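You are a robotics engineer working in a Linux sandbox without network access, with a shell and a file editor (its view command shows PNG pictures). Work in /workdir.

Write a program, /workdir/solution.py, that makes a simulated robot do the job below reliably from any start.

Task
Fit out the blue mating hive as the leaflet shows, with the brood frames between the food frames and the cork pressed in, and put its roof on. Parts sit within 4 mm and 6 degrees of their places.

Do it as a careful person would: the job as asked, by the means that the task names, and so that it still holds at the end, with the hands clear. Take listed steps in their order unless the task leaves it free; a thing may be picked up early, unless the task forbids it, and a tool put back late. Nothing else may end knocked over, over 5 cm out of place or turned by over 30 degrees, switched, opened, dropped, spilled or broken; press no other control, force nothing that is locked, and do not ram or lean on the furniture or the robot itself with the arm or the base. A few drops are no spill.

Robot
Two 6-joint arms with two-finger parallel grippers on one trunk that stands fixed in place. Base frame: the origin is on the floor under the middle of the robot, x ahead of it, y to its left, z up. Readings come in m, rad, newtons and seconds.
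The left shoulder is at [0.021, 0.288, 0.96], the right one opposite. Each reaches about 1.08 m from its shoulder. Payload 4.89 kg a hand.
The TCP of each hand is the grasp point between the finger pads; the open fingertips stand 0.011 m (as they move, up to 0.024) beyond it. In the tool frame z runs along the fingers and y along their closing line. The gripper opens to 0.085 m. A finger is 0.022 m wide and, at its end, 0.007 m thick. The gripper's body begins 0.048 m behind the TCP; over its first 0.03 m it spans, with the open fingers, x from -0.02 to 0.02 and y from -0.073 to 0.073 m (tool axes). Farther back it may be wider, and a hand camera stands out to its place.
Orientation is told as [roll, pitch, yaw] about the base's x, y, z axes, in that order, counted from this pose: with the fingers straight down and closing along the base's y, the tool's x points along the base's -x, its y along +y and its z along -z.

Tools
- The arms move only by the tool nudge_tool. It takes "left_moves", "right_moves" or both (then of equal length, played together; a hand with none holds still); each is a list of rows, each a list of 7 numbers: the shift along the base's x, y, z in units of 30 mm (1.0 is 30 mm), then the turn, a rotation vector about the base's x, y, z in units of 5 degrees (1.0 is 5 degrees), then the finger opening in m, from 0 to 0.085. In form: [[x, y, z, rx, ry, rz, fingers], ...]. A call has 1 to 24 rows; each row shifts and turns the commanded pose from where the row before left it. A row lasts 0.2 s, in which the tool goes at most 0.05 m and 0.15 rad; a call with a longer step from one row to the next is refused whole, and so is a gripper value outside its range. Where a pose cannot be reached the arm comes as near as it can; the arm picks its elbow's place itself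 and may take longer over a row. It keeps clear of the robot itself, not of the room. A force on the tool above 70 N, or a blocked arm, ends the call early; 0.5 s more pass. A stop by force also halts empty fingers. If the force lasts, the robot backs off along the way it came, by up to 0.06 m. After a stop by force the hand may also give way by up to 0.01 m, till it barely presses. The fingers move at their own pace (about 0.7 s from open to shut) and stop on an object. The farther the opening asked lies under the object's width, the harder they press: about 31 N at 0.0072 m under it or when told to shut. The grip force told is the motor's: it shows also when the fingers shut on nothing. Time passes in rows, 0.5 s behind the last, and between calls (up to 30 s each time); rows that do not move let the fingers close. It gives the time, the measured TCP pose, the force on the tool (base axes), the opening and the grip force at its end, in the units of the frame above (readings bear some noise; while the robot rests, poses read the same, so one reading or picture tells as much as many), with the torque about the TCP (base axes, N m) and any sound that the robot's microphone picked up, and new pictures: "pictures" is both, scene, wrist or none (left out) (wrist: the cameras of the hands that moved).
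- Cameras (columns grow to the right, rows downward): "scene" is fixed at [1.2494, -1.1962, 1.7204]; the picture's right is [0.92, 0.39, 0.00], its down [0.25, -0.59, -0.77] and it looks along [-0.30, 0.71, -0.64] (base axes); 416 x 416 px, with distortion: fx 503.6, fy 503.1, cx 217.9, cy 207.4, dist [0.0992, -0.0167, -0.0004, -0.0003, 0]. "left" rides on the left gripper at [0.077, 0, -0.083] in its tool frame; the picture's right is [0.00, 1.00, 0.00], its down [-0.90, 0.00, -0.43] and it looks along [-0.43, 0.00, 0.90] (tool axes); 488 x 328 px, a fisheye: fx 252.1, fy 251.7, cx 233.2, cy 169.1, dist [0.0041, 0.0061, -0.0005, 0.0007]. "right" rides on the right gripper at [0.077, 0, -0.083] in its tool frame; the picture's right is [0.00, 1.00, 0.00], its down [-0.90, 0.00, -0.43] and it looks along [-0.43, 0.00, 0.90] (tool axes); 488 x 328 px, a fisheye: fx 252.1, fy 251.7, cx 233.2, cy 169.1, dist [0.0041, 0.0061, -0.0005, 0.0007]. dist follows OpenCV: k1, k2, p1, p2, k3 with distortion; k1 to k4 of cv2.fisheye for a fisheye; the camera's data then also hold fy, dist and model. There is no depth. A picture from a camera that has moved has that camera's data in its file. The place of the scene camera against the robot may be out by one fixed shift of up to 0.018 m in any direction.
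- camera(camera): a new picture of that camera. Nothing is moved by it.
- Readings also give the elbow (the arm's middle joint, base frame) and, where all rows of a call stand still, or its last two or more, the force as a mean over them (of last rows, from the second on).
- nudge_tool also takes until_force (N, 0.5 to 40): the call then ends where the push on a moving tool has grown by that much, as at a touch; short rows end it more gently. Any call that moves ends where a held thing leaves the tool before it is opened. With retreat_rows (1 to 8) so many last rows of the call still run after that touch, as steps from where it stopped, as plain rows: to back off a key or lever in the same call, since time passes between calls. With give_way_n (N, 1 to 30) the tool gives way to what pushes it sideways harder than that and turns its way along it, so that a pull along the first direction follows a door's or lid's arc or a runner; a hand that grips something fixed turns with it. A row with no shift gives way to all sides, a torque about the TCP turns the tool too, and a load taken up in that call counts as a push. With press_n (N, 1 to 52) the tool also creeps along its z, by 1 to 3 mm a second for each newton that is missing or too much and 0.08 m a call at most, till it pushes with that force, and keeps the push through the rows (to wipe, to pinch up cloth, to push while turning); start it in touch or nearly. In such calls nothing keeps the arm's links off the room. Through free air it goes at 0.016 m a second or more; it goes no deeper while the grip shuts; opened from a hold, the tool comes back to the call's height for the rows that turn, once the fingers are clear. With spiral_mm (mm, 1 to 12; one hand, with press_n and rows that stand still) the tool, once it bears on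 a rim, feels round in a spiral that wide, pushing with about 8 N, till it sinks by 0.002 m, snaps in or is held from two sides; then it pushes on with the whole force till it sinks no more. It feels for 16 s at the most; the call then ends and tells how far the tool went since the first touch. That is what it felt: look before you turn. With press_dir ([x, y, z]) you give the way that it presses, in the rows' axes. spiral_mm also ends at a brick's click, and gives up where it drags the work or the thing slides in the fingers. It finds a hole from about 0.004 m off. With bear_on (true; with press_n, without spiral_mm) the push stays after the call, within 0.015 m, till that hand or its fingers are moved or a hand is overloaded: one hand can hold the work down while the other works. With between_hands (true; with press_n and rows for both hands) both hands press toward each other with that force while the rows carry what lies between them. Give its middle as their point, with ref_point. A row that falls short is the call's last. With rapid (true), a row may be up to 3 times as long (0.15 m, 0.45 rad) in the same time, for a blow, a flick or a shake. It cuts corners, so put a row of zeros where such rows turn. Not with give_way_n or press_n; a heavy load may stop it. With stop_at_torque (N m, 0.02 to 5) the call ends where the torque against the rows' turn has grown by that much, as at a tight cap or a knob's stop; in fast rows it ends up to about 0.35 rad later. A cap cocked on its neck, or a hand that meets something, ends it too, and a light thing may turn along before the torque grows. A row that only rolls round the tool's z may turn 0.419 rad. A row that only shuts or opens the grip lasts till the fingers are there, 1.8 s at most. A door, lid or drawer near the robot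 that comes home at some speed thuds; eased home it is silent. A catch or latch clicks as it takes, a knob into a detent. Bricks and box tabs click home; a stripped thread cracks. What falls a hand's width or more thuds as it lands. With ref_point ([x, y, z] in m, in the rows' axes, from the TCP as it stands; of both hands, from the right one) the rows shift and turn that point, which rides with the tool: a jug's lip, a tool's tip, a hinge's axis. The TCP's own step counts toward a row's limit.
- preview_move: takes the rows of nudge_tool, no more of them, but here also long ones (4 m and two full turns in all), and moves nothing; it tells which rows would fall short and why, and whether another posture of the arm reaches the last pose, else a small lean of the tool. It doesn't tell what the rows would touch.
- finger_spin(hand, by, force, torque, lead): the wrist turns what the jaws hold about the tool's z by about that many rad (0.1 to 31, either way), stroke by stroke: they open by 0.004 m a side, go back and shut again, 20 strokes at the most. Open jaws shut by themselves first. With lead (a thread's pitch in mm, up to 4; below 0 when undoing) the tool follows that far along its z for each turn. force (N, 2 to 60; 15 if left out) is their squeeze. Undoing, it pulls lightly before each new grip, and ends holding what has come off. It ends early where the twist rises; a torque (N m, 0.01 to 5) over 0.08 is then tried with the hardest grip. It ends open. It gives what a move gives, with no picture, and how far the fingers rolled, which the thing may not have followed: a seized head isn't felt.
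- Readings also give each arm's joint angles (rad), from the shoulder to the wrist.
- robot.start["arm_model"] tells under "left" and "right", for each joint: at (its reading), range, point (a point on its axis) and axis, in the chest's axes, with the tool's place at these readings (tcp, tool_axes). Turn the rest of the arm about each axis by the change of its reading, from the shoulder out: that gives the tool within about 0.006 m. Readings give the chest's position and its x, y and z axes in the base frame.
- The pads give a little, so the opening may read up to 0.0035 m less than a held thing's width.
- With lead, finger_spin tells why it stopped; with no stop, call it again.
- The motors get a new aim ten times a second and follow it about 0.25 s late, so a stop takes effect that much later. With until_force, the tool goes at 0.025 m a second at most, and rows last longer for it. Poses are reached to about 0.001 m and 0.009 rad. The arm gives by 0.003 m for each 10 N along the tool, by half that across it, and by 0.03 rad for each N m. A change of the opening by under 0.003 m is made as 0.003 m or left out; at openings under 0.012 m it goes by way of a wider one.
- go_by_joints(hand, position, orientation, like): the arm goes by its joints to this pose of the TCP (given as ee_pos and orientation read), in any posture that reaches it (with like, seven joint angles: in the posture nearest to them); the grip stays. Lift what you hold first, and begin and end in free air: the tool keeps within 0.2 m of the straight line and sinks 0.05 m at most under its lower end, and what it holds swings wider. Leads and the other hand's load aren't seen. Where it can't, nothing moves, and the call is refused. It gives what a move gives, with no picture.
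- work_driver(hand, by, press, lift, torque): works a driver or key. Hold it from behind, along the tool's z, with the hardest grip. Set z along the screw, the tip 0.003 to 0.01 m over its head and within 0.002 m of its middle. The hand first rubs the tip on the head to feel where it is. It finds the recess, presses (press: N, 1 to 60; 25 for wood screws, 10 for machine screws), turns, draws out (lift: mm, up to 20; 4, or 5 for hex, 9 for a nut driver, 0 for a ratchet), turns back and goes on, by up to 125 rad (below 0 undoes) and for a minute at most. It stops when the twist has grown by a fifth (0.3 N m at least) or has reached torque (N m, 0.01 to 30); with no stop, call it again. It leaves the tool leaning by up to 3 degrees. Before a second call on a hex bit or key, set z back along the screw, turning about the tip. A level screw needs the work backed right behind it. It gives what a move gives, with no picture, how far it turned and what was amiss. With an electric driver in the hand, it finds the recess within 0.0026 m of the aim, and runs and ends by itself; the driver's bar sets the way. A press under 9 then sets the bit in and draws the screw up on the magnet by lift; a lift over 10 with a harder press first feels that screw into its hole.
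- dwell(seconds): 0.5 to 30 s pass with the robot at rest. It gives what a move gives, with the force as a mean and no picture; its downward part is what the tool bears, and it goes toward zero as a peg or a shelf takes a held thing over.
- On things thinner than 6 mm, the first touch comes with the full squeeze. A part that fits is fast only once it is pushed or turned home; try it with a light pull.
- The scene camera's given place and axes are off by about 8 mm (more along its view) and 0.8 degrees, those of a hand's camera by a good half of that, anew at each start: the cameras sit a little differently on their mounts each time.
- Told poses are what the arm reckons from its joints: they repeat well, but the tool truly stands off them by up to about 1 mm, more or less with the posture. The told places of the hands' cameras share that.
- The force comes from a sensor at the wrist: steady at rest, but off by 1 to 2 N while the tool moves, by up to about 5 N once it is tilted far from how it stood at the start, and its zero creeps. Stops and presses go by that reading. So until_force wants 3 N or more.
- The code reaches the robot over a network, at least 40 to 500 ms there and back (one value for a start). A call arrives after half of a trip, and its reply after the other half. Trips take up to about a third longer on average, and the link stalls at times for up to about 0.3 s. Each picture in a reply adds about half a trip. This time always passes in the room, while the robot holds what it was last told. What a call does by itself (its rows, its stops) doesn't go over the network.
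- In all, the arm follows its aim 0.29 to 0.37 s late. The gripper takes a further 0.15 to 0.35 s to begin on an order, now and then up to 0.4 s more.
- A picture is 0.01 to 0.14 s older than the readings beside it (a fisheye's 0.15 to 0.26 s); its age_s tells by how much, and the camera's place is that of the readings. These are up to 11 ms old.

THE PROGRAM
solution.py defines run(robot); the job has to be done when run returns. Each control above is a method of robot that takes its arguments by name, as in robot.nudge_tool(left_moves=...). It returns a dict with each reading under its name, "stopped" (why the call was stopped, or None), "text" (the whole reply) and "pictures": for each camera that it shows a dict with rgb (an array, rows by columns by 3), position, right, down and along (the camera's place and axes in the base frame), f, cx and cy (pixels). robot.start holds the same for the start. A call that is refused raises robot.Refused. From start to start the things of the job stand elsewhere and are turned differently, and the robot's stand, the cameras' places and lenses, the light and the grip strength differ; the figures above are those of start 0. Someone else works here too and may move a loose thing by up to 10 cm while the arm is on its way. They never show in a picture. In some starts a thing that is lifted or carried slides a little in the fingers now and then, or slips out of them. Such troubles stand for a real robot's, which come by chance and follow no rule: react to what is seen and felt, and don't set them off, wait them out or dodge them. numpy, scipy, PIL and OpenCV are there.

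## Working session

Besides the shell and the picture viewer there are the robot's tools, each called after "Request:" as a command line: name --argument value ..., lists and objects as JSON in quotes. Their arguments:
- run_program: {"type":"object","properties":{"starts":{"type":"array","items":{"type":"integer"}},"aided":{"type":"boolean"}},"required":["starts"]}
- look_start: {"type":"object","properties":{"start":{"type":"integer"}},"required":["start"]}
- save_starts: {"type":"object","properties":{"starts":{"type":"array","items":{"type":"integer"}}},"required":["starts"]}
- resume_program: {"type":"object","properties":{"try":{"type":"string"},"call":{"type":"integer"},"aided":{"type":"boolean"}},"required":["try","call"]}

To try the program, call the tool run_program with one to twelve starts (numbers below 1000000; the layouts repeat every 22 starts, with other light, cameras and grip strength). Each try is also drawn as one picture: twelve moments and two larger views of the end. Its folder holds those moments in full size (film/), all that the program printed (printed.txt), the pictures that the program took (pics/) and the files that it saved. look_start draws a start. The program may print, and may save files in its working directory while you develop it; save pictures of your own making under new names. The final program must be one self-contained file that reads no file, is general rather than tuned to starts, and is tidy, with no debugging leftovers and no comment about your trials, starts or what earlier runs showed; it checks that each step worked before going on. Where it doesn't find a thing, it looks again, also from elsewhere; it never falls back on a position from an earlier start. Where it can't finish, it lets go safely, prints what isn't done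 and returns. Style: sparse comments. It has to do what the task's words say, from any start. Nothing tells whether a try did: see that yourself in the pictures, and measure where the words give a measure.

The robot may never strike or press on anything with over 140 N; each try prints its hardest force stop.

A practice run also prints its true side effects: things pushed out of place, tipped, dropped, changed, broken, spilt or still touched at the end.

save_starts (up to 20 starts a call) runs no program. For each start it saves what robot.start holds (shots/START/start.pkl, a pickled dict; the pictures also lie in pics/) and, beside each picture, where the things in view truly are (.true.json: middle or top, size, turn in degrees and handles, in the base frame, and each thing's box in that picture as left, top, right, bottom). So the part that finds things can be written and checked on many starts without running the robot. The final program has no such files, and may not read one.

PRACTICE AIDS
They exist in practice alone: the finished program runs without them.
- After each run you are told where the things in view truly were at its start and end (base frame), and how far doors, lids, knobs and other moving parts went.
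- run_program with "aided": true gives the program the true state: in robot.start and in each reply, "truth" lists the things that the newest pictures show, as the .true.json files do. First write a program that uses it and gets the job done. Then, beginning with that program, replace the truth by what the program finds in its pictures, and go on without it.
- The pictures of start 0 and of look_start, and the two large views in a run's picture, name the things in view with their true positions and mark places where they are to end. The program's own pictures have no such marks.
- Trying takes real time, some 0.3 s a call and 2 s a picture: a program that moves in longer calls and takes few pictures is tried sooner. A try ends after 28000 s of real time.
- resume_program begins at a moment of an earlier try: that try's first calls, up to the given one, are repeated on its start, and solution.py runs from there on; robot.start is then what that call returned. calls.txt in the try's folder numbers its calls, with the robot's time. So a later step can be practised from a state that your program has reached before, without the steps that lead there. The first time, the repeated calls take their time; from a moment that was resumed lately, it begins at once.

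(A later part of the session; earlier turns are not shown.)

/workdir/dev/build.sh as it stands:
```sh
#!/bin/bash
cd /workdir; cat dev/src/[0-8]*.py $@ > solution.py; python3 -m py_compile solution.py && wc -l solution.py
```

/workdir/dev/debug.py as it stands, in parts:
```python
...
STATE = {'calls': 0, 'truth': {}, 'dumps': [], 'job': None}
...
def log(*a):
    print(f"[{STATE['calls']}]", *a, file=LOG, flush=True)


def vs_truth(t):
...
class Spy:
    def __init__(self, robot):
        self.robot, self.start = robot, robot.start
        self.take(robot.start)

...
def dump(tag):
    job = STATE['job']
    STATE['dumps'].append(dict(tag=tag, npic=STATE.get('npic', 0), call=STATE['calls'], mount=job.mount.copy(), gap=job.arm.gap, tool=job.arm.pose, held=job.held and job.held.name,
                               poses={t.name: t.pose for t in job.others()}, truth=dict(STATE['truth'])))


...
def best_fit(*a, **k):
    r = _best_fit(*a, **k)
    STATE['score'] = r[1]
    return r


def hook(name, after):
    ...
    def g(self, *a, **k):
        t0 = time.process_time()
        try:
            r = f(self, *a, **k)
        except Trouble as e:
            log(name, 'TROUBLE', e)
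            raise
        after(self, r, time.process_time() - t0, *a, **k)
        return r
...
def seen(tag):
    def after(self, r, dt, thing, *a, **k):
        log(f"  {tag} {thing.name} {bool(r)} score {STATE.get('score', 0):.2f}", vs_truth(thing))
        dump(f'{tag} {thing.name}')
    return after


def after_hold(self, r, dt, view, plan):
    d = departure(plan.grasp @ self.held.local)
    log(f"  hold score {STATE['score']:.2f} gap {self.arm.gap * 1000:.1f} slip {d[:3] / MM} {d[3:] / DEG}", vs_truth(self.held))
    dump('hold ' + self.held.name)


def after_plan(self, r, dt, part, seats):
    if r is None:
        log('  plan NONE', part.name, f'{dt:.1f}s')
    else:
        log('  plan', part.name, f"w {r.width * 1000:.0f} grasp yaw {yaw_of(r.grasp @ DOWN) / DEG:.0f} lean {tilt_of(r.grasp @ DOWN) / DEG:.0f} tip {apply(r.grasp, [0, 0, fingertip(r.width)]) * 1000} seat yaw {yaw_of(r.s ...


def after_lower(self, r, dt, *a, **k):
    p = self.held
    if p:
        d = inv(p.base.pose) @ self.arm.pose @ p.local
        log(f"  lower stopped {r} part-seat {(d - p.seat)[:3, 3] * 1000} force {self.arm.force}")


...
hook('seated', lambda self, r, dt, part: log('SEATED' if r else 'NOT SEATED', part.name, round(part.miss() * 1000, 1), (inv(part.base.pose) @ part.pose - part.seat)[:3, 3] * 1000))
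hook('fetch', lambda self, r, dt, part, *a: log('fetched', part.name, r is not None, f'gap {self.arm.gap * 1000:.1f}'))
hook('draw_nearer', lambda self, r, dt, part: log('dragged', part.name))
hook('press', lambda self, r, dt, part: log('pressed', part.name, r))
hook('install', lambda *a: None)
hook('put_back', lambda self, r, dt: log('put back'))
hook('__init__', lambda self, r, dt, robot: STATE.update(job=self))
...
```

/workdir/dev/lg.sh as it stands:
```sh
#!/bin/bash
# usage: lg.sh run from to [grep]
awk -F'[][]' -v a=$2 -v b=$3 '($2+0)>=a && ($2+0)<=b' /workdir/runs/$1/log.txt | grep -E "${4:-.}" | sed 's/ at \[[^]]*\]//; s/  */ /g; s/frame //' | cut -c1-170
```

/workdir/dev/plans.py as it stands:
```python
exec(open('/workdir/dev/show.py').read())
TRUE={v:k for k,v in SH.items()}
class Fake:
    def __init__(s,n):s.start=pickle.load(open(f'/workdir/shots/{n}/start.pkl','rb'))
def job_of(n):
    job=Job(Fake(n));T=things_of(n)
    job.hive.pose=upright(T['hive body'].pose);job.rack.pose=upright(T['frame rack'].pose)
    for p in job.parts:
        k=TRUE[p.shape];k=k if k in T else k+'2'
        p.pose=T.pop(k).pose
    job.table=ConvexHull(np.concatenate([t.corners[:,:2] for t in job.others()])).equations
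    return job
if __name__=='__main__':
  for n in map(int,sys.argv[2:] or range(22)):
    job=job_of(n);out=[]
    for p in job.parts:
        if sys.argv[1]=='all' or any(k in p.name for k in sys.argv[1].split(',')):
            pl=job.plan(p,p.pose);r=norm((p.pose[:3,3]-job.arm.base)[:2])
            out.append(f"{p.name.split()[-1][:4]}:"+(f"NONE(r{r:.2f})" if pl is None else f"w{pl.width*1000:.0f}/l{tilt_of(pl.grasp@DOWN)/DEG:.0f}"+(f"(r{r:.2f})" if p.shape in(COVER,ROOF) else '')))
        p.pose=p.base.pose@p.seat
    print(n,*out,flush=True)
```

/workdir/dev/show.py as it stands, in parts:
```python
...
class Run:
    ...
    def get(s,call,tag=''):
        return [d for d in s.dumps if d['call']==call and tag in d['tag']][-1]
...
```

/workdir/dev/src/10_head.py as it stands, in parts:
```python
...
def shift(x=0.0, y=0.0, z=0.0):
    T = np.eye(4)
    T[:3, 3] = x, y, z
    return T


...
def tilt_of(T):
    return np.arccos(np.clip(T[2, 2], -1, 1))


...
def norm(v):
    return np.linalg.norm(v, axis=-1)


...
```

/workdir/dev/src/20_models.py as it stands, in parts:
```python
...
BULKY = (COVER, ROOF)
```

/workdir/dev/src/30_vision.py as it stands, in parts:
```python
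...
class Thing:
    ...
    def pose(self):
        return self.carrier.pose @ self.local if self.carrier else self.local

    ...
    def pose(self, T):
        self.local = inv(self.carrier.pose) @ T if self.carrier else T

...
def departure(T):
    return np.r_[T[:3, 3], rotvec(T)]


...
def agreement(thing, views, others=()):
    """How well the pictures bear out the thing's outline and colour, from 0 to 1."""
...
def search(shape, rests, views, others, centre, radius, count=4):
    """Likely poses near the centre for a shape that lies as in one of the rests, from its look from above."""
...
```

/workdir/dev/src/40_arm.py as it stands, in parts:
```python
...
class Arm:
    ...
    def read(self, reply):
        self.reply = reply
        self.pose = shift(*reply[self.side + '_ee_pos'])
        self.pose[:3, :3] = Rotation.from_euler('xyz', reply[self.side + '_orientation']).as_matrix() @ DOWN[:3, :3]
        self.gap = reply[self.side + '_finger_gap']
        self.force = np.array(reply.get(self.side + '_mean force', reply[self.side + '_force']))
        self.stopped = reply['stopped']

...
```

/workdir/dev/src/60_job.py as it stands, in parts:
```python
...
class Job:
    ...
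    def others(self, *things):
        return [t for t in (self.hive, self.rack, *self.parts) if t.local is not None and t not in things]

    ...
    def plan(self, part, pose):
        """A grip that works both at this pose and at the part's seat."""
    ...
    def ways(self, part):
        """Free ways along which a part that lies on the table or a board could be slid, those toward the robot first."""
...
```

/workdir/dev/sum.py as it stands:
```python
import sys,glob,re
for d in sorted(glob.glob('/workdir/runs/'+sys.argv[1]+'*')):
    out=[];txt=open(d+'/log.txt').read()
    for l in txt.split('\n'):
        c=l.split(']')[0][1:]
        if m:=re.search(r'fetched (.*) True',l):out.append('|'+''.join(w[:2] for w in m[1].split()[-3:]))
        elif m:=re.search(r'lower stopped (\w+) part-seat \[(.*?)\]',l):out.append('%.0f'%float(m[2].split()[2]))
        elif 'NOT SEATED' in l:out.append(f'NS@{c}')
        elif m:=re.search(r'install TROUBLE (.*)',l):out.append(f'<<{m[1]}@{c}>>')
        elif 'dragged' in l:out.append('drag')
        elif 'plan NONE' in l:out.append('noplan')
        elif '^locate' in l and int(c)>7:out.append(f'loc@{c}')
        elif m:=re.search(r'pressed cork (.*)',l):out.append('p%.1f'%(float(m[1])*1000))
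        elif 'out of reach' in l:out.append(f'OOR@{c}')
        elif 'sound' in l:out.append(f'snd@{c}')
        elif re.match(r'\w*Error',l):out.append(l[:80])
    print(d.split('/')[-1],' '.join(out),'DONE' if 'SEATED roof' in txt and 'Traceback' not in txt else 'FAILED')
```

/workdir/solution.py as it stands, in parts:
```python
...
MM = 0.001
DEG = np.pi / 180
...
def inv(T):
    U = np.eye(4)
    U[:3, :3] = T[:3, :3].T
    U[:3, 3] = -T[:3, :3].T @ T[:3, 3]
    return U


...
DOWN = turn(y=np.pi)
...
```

```bash
cd /workdir; python3 - <<'E'
s=open('dev/debug.py').read()
def sub(a,b):
    global s
    assert s.count(a)==1,a
    s=s.replace(a,b)
sub("self.robot, self.start = robot, robot.start","self.robot, self.start, self.Refused = robot, robot.start, robot.Refused")
sub("STATE['score'] = r[1]","STATE['score'] = r[0]")
sub("held=job.held and job.held.name,","held=job.held and job.held.name, grip=job.grip and tuple(job.grip),")
sub("""        except Trouble as e:
            log(name, 'TROUBLE', e)
            raise""","""        except (Trouble, Hopeless) as e:
            if name in ('attempt', 'free_hand', 'install', 'survey') or name == 'find' and a[0] is self.anchor:
                log(name, type(e).__name__.upper(), e)
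                dump('trouble')
            raise""")
sub("""def after_hold(self, r, dt, view, plan):
    d = departure(plan.grasp @ self.held.local)
    log(f"  hold score {STATE['score']:.2f} gap {self.arm.gap * 1000:.1f} slip {d[:3] / MM} {d[3:] / DEG}", vs_truth(self.held))""",
"""def after_hold(self, r, dt, view):
    d = departure(inv(self.grip.grasp) @ self.held.local.dot(self.grip.grasp) if 0 else self.held.local @ self.grip.grasp)
    log(f"  hold score {agreement(self.held, [view], self.others(self.held)):.2f} gap {self.arm.gap * 1000:.1f} slip {d[:3] / MM} {d[3:] / DEG} {dt:.1f}s", vs_truth(self.held))""")
sub("def after_plan(self, r, dt, part, seats):\n    if r is None:\n        log('  plan NONE', part.name, f'{dt:.1f}s')",
    "def after_plan(self, r, dt, part, pose):\n    if norm((pose - part.pose)[:3, 3]) > 1e-4:\n        STATE['spent'] = STATE.get('spent', 0) + dt\n    elif r is None:\n        log('  plan NONE', part.name, f'{dt:.1f}s')")
sub("lower stopped {r} part-seat","lower stopped {bool(self.arm.stopped)} part-seat")
sub("hook('fetch', lambda self, r, dt, part, *a: log('fetched', part.name, r is not None, f'gap {self.arm.gap * 1000:.1f}'))",
    "hook('take', lambda self, r, dt, part, *a: log('fetched', part.name, True, f'gap {self.arm.gap * 1000:.1f}'))")
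sub("hook('draw_nearer', lambda self, r, dt, part: log('dragged', part.name))",
    "hook('drag', lambda self, r, dt, part, way: log('dragged' if r else 'no drag', part.name, way * 1000))\nhook('rearrange', lambda self, r, dt, part, views: log('rearranged', part.name, f'{dt:.1f}s'))\nhook('rummage', seen('rummage'))\nhook('attempt', lambda *a: None)\nhook('survey', lambda *a: None)\nhook('find', lambda *a: None)\nhook('set_down', lambda self, r, dt, pose: log('set down', pose[:3, 3] * 1000))")
sub("hook('put_back', lambda self, r, dt: log('put back'))","hook('free_hand', lambda self, r, dt: None)")
s=s.replace("departure(inv(self.grip.grasp) @ self.held.local.dot(self.grip.grasp) if 0 else self.held.local @ self.grip.grasp)","departure(self.held.local @ self.grip.grasp)")
open('dev/debug.py','w').write(s)
s=open('dev/sum.py').read()
sub("r'install TROUBLE (.*)'","r'(?:attempt|free_hand|find) TROUBLE (.*)'")
sub("        elif 'dragged' in l","        elif m:=re.search(r'(?:install|survey) HOPELESS (.*)',l):out.append(f'<<<{m[1]}@{c}>>>')\n        elif 'set down' in l:out.append(f'setdown@{c}')\n        elif 'rummage' in l:out.append(f'rum@{c}')\n        elif 'INJECT' in l:out.append(f'INJ@{c}')\n        elif 'dragged' in l")
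open('dev/sum.py','w').write(s)
E
dev/build.sh dev/debug.py; cat > dev/t10.py <<'E'
__name__='x';exec(open('/workdir/dev/plans.py').read())
import time
for n in (1,3,4,6,9,11,14,0,19):
    job=job_of(n)
    for p in job.parts:
        if p.shape in BULKY:
            t=time.time();pl=job.plan(p,p.pose)
            if pl is None or tilt_of(pl.grasp@DOWN)>46*DEG:
                job.LEANS=(-2,2,*range(-45,46,5))
                for way in job.ways(p):
                    pl2=job.plan(p,shift(*way*.7)@p.pose)
                    if pl2:break
                del job.LEANS
                print(n,p.name,pl and round(tilt_of(pl.grasp@DOWN)/DEG),'way',way*1000,pl2 and round(tilt_of(pl2.grasp@DOWN)/DEG),'%.1fs'%(time.time()-t))
        p.pose=p.base.pose@p.seat
E
python3 dev/t10.py
```

```text
1439 solution.py
1 inner cover None way [-39.35   7.16   0.  ] 20 0.3s
1 roof None way [-39.98   1.11   0.  ] 35 0.2s
3 roof None way [-39.98   1.41   0.  ] 40 0.3s
4 roof None way [-39.97   1.51   0.  ] 35 0.1s
6 roof None way [-39.99   0.93   0.  ] 30 0.5s
9 roof None way [-39.96  -1.88   0.  ] 35 0.3s
11 roof None way [-39.9  -2.8   0. ] 35 0.2s
14 roof None way [-38.74  -9.98   0.  ] 40 1.0s
0 roof 50 way [-39.99   0.66   0.  ] 35 0.3s
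19 roof 55 way [-39.93   2.39   0.  ] 25 0.4s
```

```bash
cd /workdir; python3 dev/plans.py all
```

```text
0 slid:w28/l2 feed:w3/l0 lid:w26/l0 excl:w30/l0 fram:w30/l0 fram:w30/l0 fram:w30/l0 fram:w30/l0 cove:w14/l5(r0.93) hold:w20/l0 cork:w30/l0 roof:w58/l50(r1.04)
1 slid:w28/l0 feed:w3/l0 lid:w26/l0 excl:w30/l0 fram:w30/l0 fram:w30/l0 fram:w30/l0 fram:w30/l0 cove:NONE(r1.02) hold:w20/l0 cork:w30/l0 roof:NONE(r1.07)
2 slid:w28/l0 feed:w3/l0 lid:w26/l0 excl:w30/l0 fram:w30/l0 fram:w30/l0 fram:w30/l0 fram:w30/l0 cove:w14/l0(r0.88) hold:w20/l0 cork:w30/l0 roof:w58/l40(r1.02)
3 slid:w28/l0 feed:w3/l0 lid:w26/l0 excl:w30/l0 fram:w30/l0 fram:w30/l0 fram:w30/l0 fram:w30/l0 cove:w14/l0(r0.91) hold:w20/l0 cork:w30/l0 roof:NONE(r1.05)
4 slid:w28/l0 feed:w3/l0 lid:w26/l0 excl:w30/l0 fram:w30/l0 fram:w30/l0 fram:w30/l0 fram:w30/l0 cove:w14/l15(r0.97) hold:w20/l0 cork:w30/l0 roof:NONE(r1.06)
5 slid:w28/l0 feed:w3/l0 lid:w12/l0 excl:w30/l0 fram:w30/l0 fram:w30/l0 fram:w30/l0 fram:w30/l0 cove:w14/l0(r0.91) hold:w20/l0 cork:w30/l0 roof:w14/l35(r1.04)
6 slid:w28/l0 feed:w3/l0 lid:w26/l0 excl:w30/l0 fram:w30/l0 fram:w30/l0 fram:w30/l0 fram:w30/l0 cove:w14/l0(r0.89) hold:w20/l0 cork:w30/l0 roof:NONE(r1.03)
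7 slid:w28/l5 feed:w3/l0 lid:w26/l0 excl:w30/l0 fram:w30/l0 fram:w30/l0 fram:w30/l0 fram:w30/l0 cove:w44/l10(r0.95) hold:w20/l0 cork:w30/l0 roof:w58/l45(r1.05)
8 slid:w28/l0 feed:w3/l0 lid:w26/l0 excl:w30/l0 fram:w30/l0 fram:w30/l0 fram:w30/l0 fram:w30/l0 cove:w14/l15(r0.96) hold:w20/l0 cork:w30/l0 roof:w14/l35(r1.02)
9 slid:w28/l0 feed:w3/l0 lid:w26/l0 excl:w30/l0 fram:w30/l0 fram:w30/l0 fram:w30/l0 fram:w30/l0 cove:w14/l2(r0.92) hold:w20/l0 cork:w30/l0 roof:NONE(r1.04)
10 slid:w28/l0 feed:w3/l0 lid:w26/l0 excl:w30/l0 fram:w30/l0 fram:w30/l5 fram:w30/l0 fram:w30/l10 cove:w14/l0(r0.89) hold:w20/l2 cork:w30/l0 roof:w14/l30(r1.03)
11 slid:w28/l0 feed:w3/l0 lid:w26/l0 excl:w30/l0 fram:w30/l0 fram:w30/l0 fram:w30/l0 fram:w30/l0 cove:w14/l2(r0.92) hold:w20/l0 cork:w30/l0 roof:NONE(r1.04)
12 slid:w28/l0 feed:w3/l0 lid:w26/l0 excl:w30/l0 fram:w30/l0 fram:w30/l0 fram:w30/l0 fram:w30/l0 cove:w14/l0(r0.91) hold:w20/l0 cork:w30/l0 roof:w58/l40(r1.04)
13 slid:w28/l0 feed:w3/l0 lid:w26/l0 excl:w30/l0 fram:w30/l0 fram:w30/l0 fram:w30/l0 fram:w30/l0 cove:w14/l0(r0.91) hold:w20/l0 cork:w30/l0 roof:w14/l40(r1.06)
14 slid:w28/l0 feed:w3/l0 lid:w26/l0 excl:w30/l0 fram:w30/l0 fram:w30/l0 fram:w30/l0 fram:w30/l0 cove:w14/l10(r0.95) hold:w20/l0 cork:w30/l0 roof:NONE(r1.05)
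15 slid:w28/l0 feed:w3/l0 lid:w26/l0 excl:w30/l0 fram:w30/l0 fram:w30/l0 fram:w30/l0 fram:w30/l0 cove:w14/l0(r0.85) hold:w20/l0 cork:w30/l0 roof:w14/l20(r0.96)
16 slid:w28/l0 feed:w3/l0 lid:w26/l0 excl:w30/l0 fram:w30/l0 fram:w30/l0 fram:w30/l0 fram:w30/l0 cove:w14/l15(r0.97) hold:w20/l0 cork:w30/l0 roof:w58/l35(r1.01)
17 slid:w28/l0 feed:w3/l0 lid:w26/l0 excl:w30/l0 fram:w30/l0 fram:w30/l0 fram:w30/l0 fram:w30/l0 cove:w14/l0(r0.83) hold:w20/l0 cork:w30/l0 roof:w14/l25(r0.98)
18 slid:w28/l0 feed:w3/l0 lid:w26/l0 excl:w30/l0 fram:w30/l0 fram:w30/l0 fram:w30/l0 fram:w30/l0 cove:w14/l10(r0.94) hold:w20/l0 cork:w30/l0 roof:w14/l35(r1.02)
19 slid:w28/l0 feed:w3/l0 lid:w26/l0 excl:w30/l0 fram:w30/l0 fram:w30/l0 fram:w30/l0 fram:w30/l0 cove:w14/l0(r0.91) hold:w20/l0 cork:w30/l0 roof:w58/l55(r1.03)
20 slid:w28/l0 feed:w3/l0 lid:w12/l0 excl:w30/l0 fram:w30/l0 fram:w30/l0 fram:w30/l0 fram:w30/l0 cove:w14/l0(r0.90) hold:w20/l0 cork:w30/l0 roof:w58/l45(r1.04)
21 slid:w28/l0 feed:w3/l0 lid:w12/l0 excl:w30/l0 fram:w30/l0 fram:w30/l0 fram:w30/l0 fram:w30/l0 cove:w14/l0(r0.90) hold:w20/l0 cork:w30/l0 roof:w58/l30(r1.00)
```

Request:
run_program --starts '[0,19,1,5,7,14]' --aided true

```text
start 0: the program ran to its end; ended at 987 s after 384 calls; force stops 0; side effects: none; picture: runs/021_start0/film.png
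truly, at the start (base frame, m): hive body middle [0.867, -0.251, 0.809], turned 109.0 degrees; frame feeder middle [0.721, -0.078, 0.813], turned -45.0 degrees; queen excluder middle [0.689, -0.045, 0.811], turned -45.0 degrees; food frame middle [0.581, 0.062, 0.814], turned -45.0 degrees; brood frame middle [0.636, 0.007, 0.814], turned -45.0 degrees; brood frame middle [0.664, -0.02, 0.814], turned -45.0 degrees; food frame middle [0.609, 0.035, 0.814], turned -45.0 degrees; feeder lid middle [0.643, -0.207, 0.763], turned -22.0 degrees; entrance slide middle [0.54, -0.094, 0.786], turned -45.0 degrees; inner cover middle [0.978, -0.548, 0.765], turned -48.0 degrees; queen cell holder middle [0.45, -0.058, 0.769], turned -98.0 degrees; hive roof middle [1.101, -0.437, 0.782], turned -48.0 degrees; vent cork middle [0.509, -0.014, 0.762], turned -45.0 degrees; frame rack middle [0.615, -0.049, 0.795], turned -45.0 degrees
truly, at the end (base frame, m): hive body middle [0.865, -0.248, 0.809], turned 108.0 degrees; frame feeder middle [0.875, -0.319, 0.817], turned 108.0 degrees; queen excluder middle [0.867, -0.293, 0.815], turned 108.0 degrees; food frame middle [0.831, -0.184, 0.818], turned 108.0 degrees; brood frame middle [0.841, -0.213, 0.818], turned 108.0 degrees; brood frame middle [0.85, -0.243, 0.818], turned 108.0 degrees; food frame middle [0.859, -0.272, 0.818], turned 108.0 degrees; feeder lid middle [0.875, -0.319, 0.856], turned -72.0 degrees; entrance slide middle [0.918, -0.23, 0.788], turned 108.0 degrees; inner cover middle [0.853, -0.251, 0.881], turned 108.0 degrees; queen cell holder middle [0.805, -0.207, 0.875], turned 7.0 degrees; hive roof middle [0.853, -0.252, 0.892], turned -72.0 degrees; vent cork middle [0.872, -0.308, 0.882],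 turned 96.0 degrees; frame rack middle [0.615, -0.049, 0.795], turned -45.0 degrees

start 19: the program ran to its end; ended at 762 s after 262 calls; force stops 0; side effects: none; picture: runs/021_start19/film.png
truly, at the start (base frame, m): hive body middle [0.82, -0.333, 0.809], turned 33.0 degrees; frame feeder middle [0.719, -0.166, 0.813], turned -45.0 degrees; queen excluder middle [0.687, -0.133, 0.811], turned -45.0 degrees; food frame middle [0.58, -0.025, 0.814], turned -45.0 degrees; brood frame middle [0.635, -0.08, 0.814], turned -45.0 degrees; brood frame middle [0.662, -0.108, 0.814], turned -45.0 degrees; food frame middle [0.607, -0.052, 0.814], turned -45.0 degrees; feeder lid middle [0.603, -0.298, 0.764], turned -86.0 degrees; entrance slide middle [0.537, -0.181, 0.786], turned -45.0 degrees; inner cover middle [0.95, -0.583, 0.765], turned -47.0 degrees; queen cell holder middle [0.785, -0.091, 0.761], turned -107.0 degrees; hive roof middle [1.084, -0.481, 0.782], turned -41.0 degrees; vent cork middle [0.502, -0.112, 0.762], turned 93.0 degrees; frame rack middle [0.613, -0.137, 0.795], turned -45.0 degrees
truly, at the end (base frame, m): hive body middle [0.819, -0.333, 0.809], turned 33.0 degrees; frame feeder middle [0.754, -0.36, 0.817], turned 34.0 degrees; queen excluder middle [0.776, -0.346, 0.815], turned 34.0 degrees; food frame middle [0.871, -0.282, 0.818], turned 34.0 degrees; brood frame middle [0.82, -0.316, 0.818], turned 33.0 degrees; brood frame middle [0.846, -0.299, 0.818], turned 34.0 degrees; food frame middle [0.794, -0.333, 0.818], turned 33.0 degrees; feeder lid middle [0.753, -0.36, 0.856], turned 34.0 degrees; entrance slide middle [0.849, -0.379, 0.788], turned 34.0 degrees; inner cover middle [0.812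, -0.321, 0.881], turned 33.0 degrees; queen cell holder middle [0.842, -0.264, 0.875], turned -74.0 degrees; hive roof middle [0.812, -0.321, 0.892], turned 33.0 degrees; vent cork middle [0.762, -0.354, 0.882], turned 127.0 degrees; frame rack middle [0.613, -0.137, 0.795], turned -45.0 degrees
Stopped: the inner cover was not found. Not fitted: roof.

start 1: the program ran to its end; ended at 816 s after 297 calls; force stops 0; side effects: none; picture: runs/021_start1/film.png
truly, at the start (base frame, m): hive body middle [0.851, -0.188, 0.809], turned 147.0 degrees; frame feeder middle [0.721, -0.078, 0.813], turned -45.0 degrees; queen excluder middle [0.689, -0.045, 0.811], turned -45.0 degrees; food frame middle [0.581, 0.062, 0.814], turned -45.0 degrees; brood frame middle [0.636, 0.007, 0.814], turned -45.0 degrees; brood frame middle [0.664, -0.02, 0.814], turned -45.0 degrees; food frame middle [0.609, 0.035, 0.814], turned -45.0 degrees; feeder lid middle [0.6, -0.199, 0.764], turned 145.0 degrees; entrance slide middle [0.54, -0.094, 0.786], turned -45.0 degrees; inner cover middle [1.065, -0.603, 0.765], turned -23.0 degrees; queen cell holder middle [0.614, -0.097, 0.769], turned 24.0 degrees; hive roof middle [1.13, -0.45, 0.782], turned -23.0 degrees; vent cork middle [0.509, -0.014, 0.762], turned -45.0 degrees; frame rack middle [0.615, -0.049, 0.795], turned -45.0 degrees
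truly, at the end (base frame, m): hive body middle [0.85, -0.189, 0.809], turned 147.0 degrees; frame feeder middle [0.902, -0.237, 0.817], turned 147.0 degrees; queen excluder middle [0.879, -0.223, 0.815], turned 147.0 degrees; food frame middle [0.783, -0.16, 0.818], turned 147.0 degrees; brood frame middle [0.808, -0.178, 0.818], turned 147.0 degrees; brood frame middle [0.835, -0.195, 0.818], turned 147.0 degrees; food frame middle [0.86, -0.211, 0.818], turned 147.0 degrees; feeder lid middle [0.902, -0.236, 0.856], turned -33.0 degrees; entrance slide middle [0.881, -0.142, 0.788], turned 148.0 degrees; inner cover middle [0.844, -0.199, 0.881], turned 147.0 degrees; queen cell holder middle [0.78, -0.195, 0.875], turned -174.0 degrees; hive roof middle [1.13, -0.45, 0.782], turned -23.0 degrees; vent cork middle [0.892, -0.23, 0.885], turned 112.0 degrees; frame rack middle [0.615, -0.049, 0.795], turned -45.0 degrees
Stopped: no grip reaches the cork. Not fitted: cork, roof.

start 5: the program ran to its end; ended at 700 s after 248 calls; force stops 0; side effects: none; picture: runs/021_start5/film.png
truly, at the start (base frame, m): hive body middle [0.768, -0.356, 0.809], turned 64.0 degrees; frame feeder middle [0.654, -0.161, 0.813], turned -42.0 degrees; queen excluder middle [0.62, -0.13, 0.811], turned -42.0 degrees; food frame middle [0.507, -0.028, 0.814], turned -42.0 degrees; brood frame middle [0.565, -0.08, 0.814], turned -42.0 degrees; brood frame middle [0.594, -0.107, 0.814], turned -42.0 degrees; food frame middle [0.536, -0.054, 0.814], turned -42.0 degrees; feeder lid middle [0.567, -0.247, 0.764], turned -23.0 degrees; entrance slide middle [0.473, -0.186, 0.786], turned -42.0 degrees; inner cover middle [0.935, -0.664, 0.765],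 turned 128.0 degrees; queen cell holder middle [0.525, -0.198, 0.769], turned 162.0 degrees; hive roof middle [1.097, -0.504, 0.782], turned -26.0 degrees; vent cork middle [0.439, -0.108, 0.762], turned -42.0 degrees; frame rack middle [0.547, -0.138, 0.795], turned -42.0 degrees; yellow t-shirt middle [0.831, 0.235, 0.777], its own corners (two of the hem, then the upper outer ends) [[0.81, 0.208, 0.747], [0.841, 0.221, 0.746], [0.934, 0.217, 0.746], [0.744, 0.287, 0.75]], the middle of its top edge [0.845, 0.28, 0.747], 19% lying open
truly, at the end (base frame, m): hive body middle [0.767, -0.357, 0.809], turned 64.0 degrees; frame feeder middle [0.724, -0.413, 0.817], turned 64.0 degrees; queen excluder middle [0.736, -0.39, 0.815], turned 64.0 degrees; food frame middle [0.786, -0.287, 0.818], turned 64.0 degrees; brood frame middle [0.759, -0.343, 0.818], turned 64.0 degrees; brood frame middle [0.773, -0.315, 0.818], turned 64.0 degrees; food frame middle [0.746, -0.37, 0.818], turned 64.0 degrees; feeder lid middle [0.724, -0.413, 0.856], turned 64.0 degrees; entrance slide middle [0.816, -0.382, 0.788], turned 64.0 degrees; inner cover middle [0.755, -0.351, 0.881], turned 64.0 degrees; queen cell holder middle [0.751, -0.286, 0.875], turned -134.0 degrees; hive roof middle [0.755, -0.352, 0.892], turned 64.0 degrees; vent cork middle [0.729, -0.405, 0.882], turned 8.0 degrees; frame rack middle [0.547, -0.138, 0.795], turned -42.0 degrees

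start 7: the program ran to its end; ended at 666 s after 259 calls; force stops 0; side effects: none; picture: runs/021_start7/film.png
truly, at the start (base frame, m): hive body middle [0.857, -0.16, 0.809], turned 82.0 degrees; frame feeder middle [0.733, -0.03, 0.813], turned -46.0 degrees; queen excluder middle [0.701, 0.003, 0.811], turned -46.0 degrees; food frame middle [0.595, 0.111, 0.814], turned -46.0 degrees; brood frame middle [0.649, 0.056, 0.814], turned -46.0 degrees; brood frame middle [0.677, 0.028, 0.814], turned -46.0 degrees; food frame middle [0.622, 0.084, 0.814], turned -46.0 degrees; feeder lid middle [0.595, -0.169, 0.762], turned 131.0 degrees; entrance slide middle [0.551, -0.045, 0.786], turned -46.0 degrees; inner cover middle [1.007, -0.481, 0.765], turned -61.0 degrees; queen cell holder middle [0.563, -0.096, 0.769], turned -97.0 degrees; hive roof middle [1.099, -0.284, 0.782], turned -50.0 degrees; vent cork middle [0.522, 0.036, 0.762], turned -46.0 degrees; frame rack middle [0.628, -0.001, 0.795], turned -46.0 degrees
truly, at the end (base frame, m): hive body middle [0.858, -0.16, 0.809], turned 82.0 degrees; frame feeder middle [0.836, -0.227, 0.817], turned 82.0 degrees; queen excluder middle [0.839, -0.201, 0.815], turned 82.0 degrees; food frame middle [0.855, -0.087, 0.818], turned 82.0 degrees; brood frame middle [0.851, -0.118, 0.818], turned 82.0 degrees; brood frame middle [0.847, -0.148, 0.818], turned 82.0 degrees; food frame middle [0.842, -0.179, 0.818], turned 82.0 degrees; feeder lid middle [0.836, -0.227, 0.856], turned -98.0 degrees; entrance slide middle [0.913, -0.167, 0.788], turned 82.0 degrees; inner cover middle [0.845, -0.157, 0.881], turned 82.0 degrees; queen cell holder middle [0.822, -0.097, 0.875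], turned -15.0 degrees; hive roof middle [0.844, -0.157, 0.892], turned -99.0 degrees; vent cork middle [0.836, -0.217, 0.882], turned 56.0 degrees

start 14: the program ran to its end; ended at 680 s after 262 calls; force stops 0; side effects: none; picture: runs/021_start14/film.png
truly, at the start (base frame, m): hive body middle [0.838, -0.313, 0.809], turned 67.0 degrees; frame feeder middle [0.721, -0.148, 0.813], turned -45.0 degrees; queen excluder middle [0.689, -0.116, 0.811], turned -45.0 degrees; food frame middle [0.581, -0.008, 0.814], turned -45.0 degrees; brood frame middle [0.636, -0.064, 0.814], turned -45.0 degrees; brood frame middle [0.664, -0.091, 0.814], turned -45.0 degrees; food frame middle [0.609, -0.036, 0.814], turned -45.0 degrees; feeder lid middle [0.631, -0.247, 0.764], turned 168.0 degrees; entrance slide middle [0.54, -0.165, 0.786], turned -45.0 degrees; inner cover middle [0.989, -0.639, 0.765], turned -45.0 degrees; queen cell holder middle [0.433, -0.103, 0.753], turned 36.0 degrees; hive roof middle [1.107, -0.522, 0.782], turned -45.0 degrees; vent cork middle [0.509, -0.085, 0.762], turned -45.0 degrees; frame rack middle [0.615, -0.12, 0.795], turned -45.0 degrees
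truly, at the end (base frame, m): hive body middle [0.838, -0.313, 0.809], turned 67.0 degrees; frame feeder middle [0.799, -0.373, 0.817], turned 67.0 degrees; queen excluder middle [0.809, -0.347, 0.815], turned 67.0 degrees; food frame middle [0.854, -0.242, 0.818], turned 67.0 degrees; brood frame middle [0.843, -0.27, 0.818], turned 67.0 degrees; brood frame middle [0.83, -0.299, 0.818], turned 67.0 degrees; food frame middle [0.818, -0.327, 0.818], turned 68.0 degrees; feeder lid middle [0.8, -0.374, 0.856], turned -113.0 degrees; entrance slide middle [0.889, -0.335, 0.788], turned 67.0 degrees; inner cover middle [0.826, -0.309, 0.881], turned 67.0 degrees; queen cell holder middle [0.818, -0.245, 0.875], turned -59.0 degrees; hive roof middle [0.827, -0.309, 0.892], turned 67.0 degrees; vent cork middle [0.803, -0.364, 0.882], turned 24.0 degrees; frame rack middle [0.615, -0.12, 0.795], turned -45.0 degrees
```

```bash
cd /workdir; python3 dev/sum.py 021
```

```text
021_start0 |ensl loc@15 loc@18 24 loc@25 |fe loc@33 loc@36 0 loc@43 |feli loc@51 loc@54 1 loc@61 |quex loc@69 loc@72 30 loc@79 30 loc@83 0 loc@90 |fibrfr loc@98 loc@101 -0 loc@108 |sebrfr loc@116 loc@119 -1 loc@126 |fifofr loc@134 loc@137 6 loc@141 6 loc@145 8 loc@149 6 loc@154 7 loc@160 6 loc@164 9 loc@168 2 loc@174 |sefofr loc@182 loc@185 -0 loc@193 |inco loc@202 2 loc@213 |quceho loc@221 loc@224 -1 loc@230 |co loc@238 loc@241 1 p12.4 loc@261 noplan drag <<the roof lies out of the way@266>> loc@267 loc@268 |ro loc@277 28 28 29 29 26 25 26 29 24 24 29 29 23 18 18 <<the roof does not go in@351>> -98 -106 setdown@362 loc@363 loc@364 |ro loc@372 1 DONE
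021_start1 |ensl loc@15 loc@18 24 loc@27 |fe loc@35 loc@38 0 loc@45 |feli loc@54 loc@57 1 loc@64 |quex loc@72 loc@75 4 loc@80 5 loc@84 -1 loc@90 |fibrfr loc@98 loc@101 -0 loc@111 |sebrfr loc@120 loc@123 1 loc@130 |fifofr loc@138 loc@141 5 loc@145 -0 loc@154 |sefofr loc@162 loc@165 4 loc@172 1 loc@181 noplan drag <<the inner cover lies out of the way@186>> loc@187 loc@188 |inco loc@198 2 4 2 loc@216 |quceho loc@224 loc@227 -1 loc@233 <<the cork was not gripped@239>> loc@240 loc@241 noplan drag <<the cork lies out of the way@246>> loc@247 loc@248 |co loc@256 loc@259 3 p23.6 p19.7 <<the cork is not pressed home@291>> loc@292 loc@293 loc@294 loc@295 loc@296 rum@296 noplan <<<no grip reaches the cork@296>>> FAILED
021_start14 |ensl loc@14 loc@17 25 loc@24 |fe loc@31 loc@34 -1 loc@42 |feli loc@51 loc@54 1 loc@61 |quex loc@69 loc@72 30 loc@77 30 loc@83 30 loc@88 0 loc@94 |fibrfr loc@101 loc@104 0 loc@111 |sebrfr loc@118 loc@121 4 loc@125 6 loc@129 0 loc@135 |fifofr loc@143 loc@146 1 loc@153 |sefofr loc@160 loc@163 0 loc@170 |inco loc@179 -0 loc@188 |quceho loc@195 loc@198 -3 loc@204 |co loc@211 loc@214 0 p12.3 loc@235 noplan drag <<the roof lies out of the way@240>> loc@241 loc@242 |ro loc@252 1 DONE
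021_start19 |ensl loc@14 loc@17 24 loc@25 |fe loc@32 loc@35 6 loc@39 7 loc@43 0 loc@49 |feli loc@57 loc@60 6 loc@64 2 loc@71 |quex loc@79 loc@82 0 loc@89 |fibrfr loc@96 loc@99 -0 loc@106 |sebrfr loc@113 loc@116 0 loc@123 |fifofr loc@131 loc@134 1 loc@141 |sefofr loc@148 loc@151 1 loc@158 |inco loc@166 0 loc@177 loc@177 loc@178 loc@178 loc@179 loc@179 |quceho loc@187 loc@190 -1 loc@196 |co loc@203 loc@206 -0 p12.3 loc@226 |ro loc@237 0 NS@246 <<the roof does not sit right@246>> loc@247 loc@249 loc@250 loc@251 loc@251 loc@252 loc@252 loc@253 loc@253 loc@255 loc@255 loc@257 loc@258 loc@260 loc@261 <<<the inner cover was not found@261>>> DONE
021_start5 loc@8 |ensl loc@15 loc@18 24 loc@25 |fe loc@32 loc@35 1 loc@43 |feli loc@50 loc@53 2 loc@59 |quex loc@67 loc@70 -0 loc@77 <<it slipped out of the fingers@83>> loc@87 loc@89 |fibrfr loc@96 loc@99 -0 loc@107 |sebrfr loc@114 loc@117 0 loc@124 |fifofr loc@132 loc@135 0 loc@144 |sefofr loc@151 loc@154 1 loc@161 |inco loc@169 0 loc@178 |quceho loc@185 loc@188 1 loc@194 <<the cork is no longer where it was@195>> loc@196 loc@197 |co loc@204 loc@207 3 p12.2 loc@227 |ro loc@236 1 DONE
021_start7 |ensl loc@15 loc@18 35 loc@25 24 OOR@29 loc@31 |fe loc@39 loc@42 -1 loc@49 |feli loc@57 loc@60 5 loc@64 -1 loc@71 |quex loc@79 loc@82 0 loc@90 |fibrfr loc@98 loc@101 0 loc@109 |sebrfr loc@117 loc@120 -0 loc@127 |fifofr loc@135 loc@138 1 loc@145 |sefofr loc@153 loc@156 1 loc@163 |inco loc@172 -0 loc@181 |quceho loc@188 loc@191 -0 loc@198 |co <<it slipped out of the fingers@205>> loc@209 loc@210 |co loc@217 loc@220 1 p12.3 loc@239 |ro loc@250 -1 DONE
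```

```bash
cd /workdir; sed -i "/\^locate/d" dev/sum.py; sed -i "/\^locate/d" dev/debug.py; dev/lg.sh 021_start1 228 300 | grep -v '\^locate'
```

```text
[229] lower stopped True part-seat [-0.4 0.6 -1.4] force [-0.8 -0.7 0.1]
[232] match inner cover True score 0.51 yaw 147.0 tilt 0.1 | err [-0.4 2.8 -0. ] dyaw 0.0 truetilt 0
[232] match queen cell holder True score 0.67 yaw 161.8 tilt 0.3 | err [-1. 1.7 -2.3] dyaw -24.2 truetilt 0
[232] SEATED queen cell holder 0.1 [ 0.1 -0.1 -0. ]
[233] match cork True score 0.64 yaw 0.0 tilt 0.2 | err [-2.4 2. -0.3] dyaw 45.0 truetilt 0
[233] plan cork w 30 grasp yaw 60 lean 0 tip [0. 0. 2.] seat yaw 0 0.4s
[234] match cork True score 0.77 yaw 0.0 tilt 0.2 | err [-1. 1.4 0.3] dyaw 45.0 truetilt 0
[234] match cork True score 0.67 yaw 0.1 tilt 0.4 | err [-1. 1.8 -0.5] dyaw 45.1 truetilt 0
[239] attempt TROUBLE the cork was not gripped
[240] match inner cover True score 0.62 yaw 147.1 tilt 0.1 | err [-1.6 4.1 0.2] dyaw 0.1 truetilt 0
[241] match cork False score 0.00 yaw 0.1 tilt 0.4 | err [-72. 30.8 -0.5] dyaw 42.1 truetilt 0
[241] match cork True score 0.71 yaw 0.2 tilt 0.1 | err [-2. 1.9 0.4] dyaw 42.2 truetilt 0
[241] plan NONE cork 3.0s
[245] press [ 5.4 1.8 10.8] [531.8 -58.6 776.3] 
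[246] dragged cork [-38.4 -11.2 0. ]
[246] rearranged cork 0.6s
[246] attempt TROUBLE the cork lies out of the way
[247] match inner cover True score 0.58 yaw 147.1 tilt 0.1 | err [-1.8 4.1 0.8] dyaw 0.1 truetilt 0
[248] match cork False score 0.01 yaw 0.2 tilt 0.1 | err [-29.4 -6.3 -3.6] dyaw 52.2 truetilt 52
[248] match cork True score 0.67 yaw 0.2 tilt 0.0 | err [-3.8 2.3 -3.4] dyaw 52.2 truetilt 52
[248] plan cork w 30 grasp yaw 45 lean 0 tip [0. 0. 2.] seat yaw 15 0.3s
[249] match cork True score 0.63 yaw 0.0 tilt 0.0 | err [-3.1 1.9 -2.7] dyaw 52.0 truetilt 52
[249] match cork True score 0.63 yaw 0.1 tilt 0.1 | err [-3.4 1.8 -2.4] dyaw 52.1 truetilt 52
[254] fetched cork True gap 31.6
[256] hold score 0.08 gap 31.6 slip [0. 0. 0.] [0. 0. 0.] 3.7s yaw 162.2 tilt 0.3 | err [ 1. 0.5 -4.5] dyaw 55.2 truetilt 49
[256] match inner cover True score 0.55 yaw 147.2 tilt 0.0 | err [0. 2.5 0.8] dyaw 0.2 truetilt 0
[259] hold score 0.07 gap 31.6 slip [0. 0. 0.] [0. 0. 0.] 4.4s yaw 162.2 tilt 0.2 | err [ 1. 0.6 -4.1] dyaw 55.2 truetilt 49
[259] match inner cover True score 0.57 yaw 147.2 tilt 0.0 | err [-0.3 2.2 0.5] dyaw 0.2 truetilt 0
[263] lower stopped True part-seat [-0.8 -0.1 3.4] force [-0.7 0.2 1.3]
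[270] press [-9.6 1.2 40.3] [ 891.1 -228.5 924.3] 
[278] pressed cork 0.023599999999999954
[283] press [-4.5 0.4 39.8] [ 893. -229.6 920.3] 
[291] pressed cork 0.01970000000000005
[291] attempt TROUBLE the cork is not pressed home
[292] match inner cover True score 0.47 yaw 147.1 tilt 0.0 | err [-1.4 3.5 -0.5] dyaw 0.1 truetilt 0
[293] match cork False score 0.22 yaw 162.2 tilt 0.2 | err [ 1.8 0.2 -0.1] dyaw 50.2 truetilt 24
[293] match cork False score 0.21 yaw 162.2 tilt 0.2 | err [ 1.8 0.2 -0.1] dyaw 50.2 truetilt 24
[294] match cork False score 0.17 yaw 162.2 tilt 0.2 | err [ 1.8 0.2 -0.1] dyaw 50.2 truetilt 24
[294] match cork False score 0.29 yaw 162.2 tilt 0.2 | err [ 1.8 0.2 -0.1] dyaw 50.2 truetilt 24
[295] match cork False score 0.21 yaw 162.2 tilt 0.2 | err [ 1.8 0.2 -0.1] dyaw 50.2 truetilt 24
[295] match cork False score 0.26 yaw 162.2 tilt 0.2 | err [ 1.8 0.2 -0.1] dyaw 50.2 truetilt 24
[296] match cork False score 0.22 yaw 162.2 tilt 0.2 | err [ 1.8 0.2 -0.1] dyaw 50.2 truetilt 24
[296] match cork False score 0.24 yaw 162.2 tilt 0.2 | err [ 1.8 0.2 -0.1] dyaw 50.2 truetilt 24
[296] rummage cork True score 0.33 yaw -153.4 tilt 107.4 | err [ 123.7 163.5 -124.2] dyaw -85.4 truetilt 24
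[296] plan NONE cork 0.2s
[296] attempt HOPELESS no grip reaches the cork
[296] install HOPELESS no grip reaches the cork
[297] cpu 102.542924045
```

```bash
cd /workdir; dev/lg.sh 021_start0 258 384 | grep -v '\^locate' | cut -c1-150
```

```text
[259] pressed cork 0.012400000000000078
[260] match inner cover True score 0.51 yaw 108.9 tilt 0.1 | err [ 0.1 -3.1 0.3] dyaw -0.1 truetilt 0
[260] match cork True score 0.26 yaw 139.0 tilt 0.4 | err [ 0.1 -3.3 -0.5] dyaw 43.0 truetilt 0
[260] SEATED cork 0.6 [-0.3 0.5 0. ]
[261] match roof True score 0.61 yaw -47.5 tilt 1.0 | err [ 1.6 -3.6 0.6] dyaw 0.5 truetilt 0
[261] plan NONE roof 0.1s
[265] press [ 6.1 1.1 12.7] [1013.5 -451.4 818.5] 
[266] dragged roof [-40. 0.8 0. ]
[266] rearranged roof 1.5s
[266] attempt TROUBLE the roof lies out of the way
[267] match inner cover True score 0.59 yaw 109.0 tilt 0.0 | err [ 1.5 -2. 0.2] dyaw 0.0 truetilt 0
[268] match roof True score 0.63 yaw -50.5 tilt 1.5 | err [ 1.5 -3.4 1.3] dyaw 0.5 truetilt 0
[268] plan roof w 58 grasp yaw -90 lean 35 tip [ 0. 1.7 45.5] seat yaw 180 0.1s
[270] match roof True score 0.65 yaw -50.6 tilt 0.2 | err [-0.2 -4. 0.7] dyaw 0.4 truetilt 0
[270] match roof True score 0.53 yaw -50.5 tilt 2.3 | err [ 1.3 -3.7 0.5] dyaw 0.5 truetilt 0
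[275] fetched roof True gap 60.0
[277] hold score 0.41 gap 60.0 slip [-1. 0.8 -0.2] [-0.9 1.4 -0.4] 0.3s yaw -71.0 tilt 1.6 | err [-0.5 -2.3 0.6] dyaw -0.0 truetilt 2
[277] match inner cover False score 0.25 yaw 109.0 tilt 0.0 | err [ 1.5 -2. 0.2] dyaw 0.0 truetilt 0
[277] match inner cover True score 0.28 yaw 109.1 tilt 0.0 | err [-12.6 28.8 0.5] dyaw 0.1 truetilt 0
[280] hold score 0.34 gap 60.0 slip [-1.3 0.7 -0.5] [-0.5 1.3 -0.5] 4.9s yaw -70.8 tilt 0.3 | err [-0.8 -2.3 1.3] dyaw 0.2 truetilt 1
[284] lower stopped True part-seat [-0.7 0.3 27.9] force [ 0.2 1.6 -0.9]
[286] hold score 0.33 gap 60.0 slip [-1.5 1. -0.1] [-0.5 1.5 -0.5] 6.4s yaw -71.3 tilt 0.4 | err [-0.3 -2.8 0.9] dyaw -0.3 truetilt 1
[288] lower stopped True part-seat [-0.3 1.6 28.4] force [-0.6 2.1 -0.7]
[290] hold score 0.34 gap 60.0 slip [-1.3 1. -0.5] [-0.7 1.4 -0.4] 6.6s yaw -70.8 tilt 0.3 | err [-0.8 -2.7 1. ] dyaw 0.2 truetilt 0
[292] lower stopped True part-seat [-0.4 -1.1 29. ] force [ 0.2 1.9 -0.4]
[294] hold score 0.32 gap 60.0 slip [-1. 0.5 -0.3] [-1.1 1.3 -0.4] 7.0s yaw -71.3 tilt 0.0 | err [-0.5 -2.7 1.3] dyaw -0.3 truetilt 1
[296] lower stopped True part-seat [ 0.6 -0.1 29.1] force [ 0.3 2.1 -0.5]
[298] hold score 0.34 gap 60.0 slip [-1.3 1.1 -0.2] [-0.6 1.4 -0.3] 6.1s yaw -70.6 tilt 0.2 | err [-0.6 -3.3 0.5] dyaw 0.4 truetilt 1
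[302] lower stopped True part-seat [-2.4 -0.4 26.4] force [ 0.3 1.1 -1.7]
[304] hold score 0.33 gap 60.0 slip [-1.5 0.6 -0.3] [-0.9 1.6 -0.4] 7.3s yaw -70.8 tilt 0.3 | err [-1. -2.5 0.8] dyaw 0.2 truetilt 1
[308] lower stopped True part-seat [-2.6 2.2 25.2] force [ 0.6 1.1 -0.9]
[310] hold score 0.33 gap 60.0 slip [-1.1 0.3 -0. ] [-0.9 1.4 -0.4] 6.0s yaw -71.0 tilt 0.2 | err [-1. -1.9 1. ] dyaw 0.0 truetilt 1
[312] lower stopped True part-seat [-1.7 -1.4 26.3] force [ 0.4 1.2 -0.9]
[314] hold score 0.33 gap 60.0 slip [-1. 0.8 -0.6] [-0.6 1.2 -0.3] 5.0s yaw -71.0 tilt 0.4 | err [-1.1 -2.5 1.1] dyaw 0.0 truetilt 1
[318] lower stopped True part-seat [ 0.3 1.1 29.1] force [-0.6 2.2 -0.3]
[320] hold score 0.34 gap 60.0 slip [-1.3 1.1 -0.5] [-0.6 1.5 -0.3] 7.1s yaw -71.0 tilt 0.1 | err [-0.8 -3.2 0.6] dyaw 0.0 truetilt 1
[322] lower stopped True part-seat [-3.5 -1.7 24.2] force [ 0.5 0. -1.6]
[324] hold score 0.33 gap 60.0 slip [-1.5 0.3 -0.1] [-0.9 1.6 -0.4] 7.4s yaw -71.2 tilt 0.4 | err [-1.1 -2.6 1. ] dyaw -0.2 truetilt 1
[326] lower stopped True part-seat [-3.4 2. 23.9] force [ 0.2 0.9 -1.1]
[328] hold score 0.33 gap 60.0 slip [-1. 0.2 -0.2] [-1. 1.4 -0.4] 6.8s yaw -70.9 tilt 0.5 | err [-0.7 -2.3 1. ] dyaw 0.1 truetilt 0
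[331] lower stopped True part-seat [ 1.2 -1.8 28.8] force [-0.1 2.2 -0.6]
[333] hold score 0.33 gap 60.0 slip [-1.3 0.3 -0.4] [-0.9 1.4 -0.3] 7.1s yaw -71.0 tilt 0.1 | err [-1.2 -2.2 1.5] dyaw 0.0 truetilt 1
[335] lower stopped True part-seat [ 1.8 0.3 29.1] force [-0.8 2.5 -0.3]
[337] hold score 0.31 gap 60.0 slip [-0.7 0.7 -0.5] [-0.7 1.2 -0.2] 7.1s yaw -71.0 tilt 0.3 | err [-1.2 -2.5 1.9] dyaw 0.0 truetilt 1
[339] lower stopped True part-seat [-3.8 -0.6 23.4] force [ 0.4 1. -2.5]
[341] hold score 0.32 gap 60.0 slip [-0.7 0.3 -0.5] [-0.9 1.1 -0.3] 7.3s yaw -70.9 tilt 0.2 | err [-0.8 -2. 1.7] dyaw 0.1 truetilt 1
[346] lower stopped True part-seat [ 0.1 3.7 18.1] force [ 0.2 1.4 -1.3]
[348] hold score 0.35 gap 60.0 slip [-1.3 0.9 0. ] [-0.6 1.5 -0.3] 7.2s yaw -70.7 tilt 0.5 | err [-0.9 -2.6 0.5] dyaw 0.3 truetilt 1
[350] lower stopped True part-seat [-0.1 -3.6 17.6] force [-0.3 0.9 -1.3]
[351] attempt TROUBLE the roof does not go in
[353] hold score 0.41 gap 60.0 slip [-1.9 0.2 -0.5] [-0.7 1.5 -0.3] 0.3s yaw -50.5 tilt 3.8 | err [-0.5 -3.1 0.9] dyaw 0.5 truetilt 4
[357] lower stopped True part-seat [-278.3 -146. -97.6] force [-0.9 2.7 -2.4]
[360] lower stopped True part-seat [-278.2 -140.1 -105.9] force [-0.8 2.5 -2.9]
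[362] set down [1065.2 -442. 753.6]
[363] match inner cover False score 0.23 yaw 109.1 tilt 0.0 | err [-8.6 24.8 0.5] dyaw 1.1 truetilt 0
[363] match inner cover True score 0.47 yaw 108.0 tilt 0.0 | err [ 1.7 -2.2 0.7] dyaw -0.0 truetilt 0
[364] match roof True score 0.62 yaw -50.4 tilt 0.5 | err [ 0.9 -3.4 1.1] dyaw 0.6 truetilt 0
[364] plan roof w 58 grasp yaw -90 lean 30 tip [ 0. 1.5 45.4] seat yaw 180 0.1s
[365] match roof True score 0.63 yaw -50.7 tilt 0.4 | err [ 0.4 -4. 1.3] dyaw 0.3 truetilt 0
[365] match roof True score 0.59 yaw -50.7 tilt 0.4 | err [ 0.3 -3.8 1.1] dyaw 0.3 truetilt 0
[370] fetched roof True gap 60.0
[372] hold score 0.43 gap 60.0 slip [0.2 1.2 0.8] [ 0.1 0.1 -0.1] 0.4s yaw -71.7 tilt 0.1 | err [-1.6 -2.8 0.6] dyaw 0.3 truetilt 0
[372] match inner cover False score 0.28 yaw 108.0 tilt 0.0 | err [ 1.7 -2.2 0.7] dyaw -0.0 truetilt 0
[372] match inner cover True score 0.28 yaw 108.6 tilt 0.0 | err [-1. -3.6 0.4] dyaw 0.6 truetilt 0
[375] hold score 0.39 gap 60.0 slip [0.7 1.2 0.7] [0.3 0. 0. ] 0.4s yaw -71.2 tilt 0.3 | err [-0.8 -3.2 1. ] dyaw -0.2 truetilt 0
[380] lower stopped True part-seat [0.2 0.1 1.1] force [-0.4 2.8 -1.6]
[383] match inner cover False score 0.00 yaw 108.6 tilt 0.0 | err [-1. -3.6 0.4] dyaw 0.6 truetilt 0
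[383] match roof True score 0.65 yaw -71.7 tilt 0.7 | err [ 0.8 -2. 0.8] dyaw 0.3 truetilt 0
[383] SEATED roof 2.2 [-0.1 -1.5 -0. ]
[384] cpu 151.822536455
```

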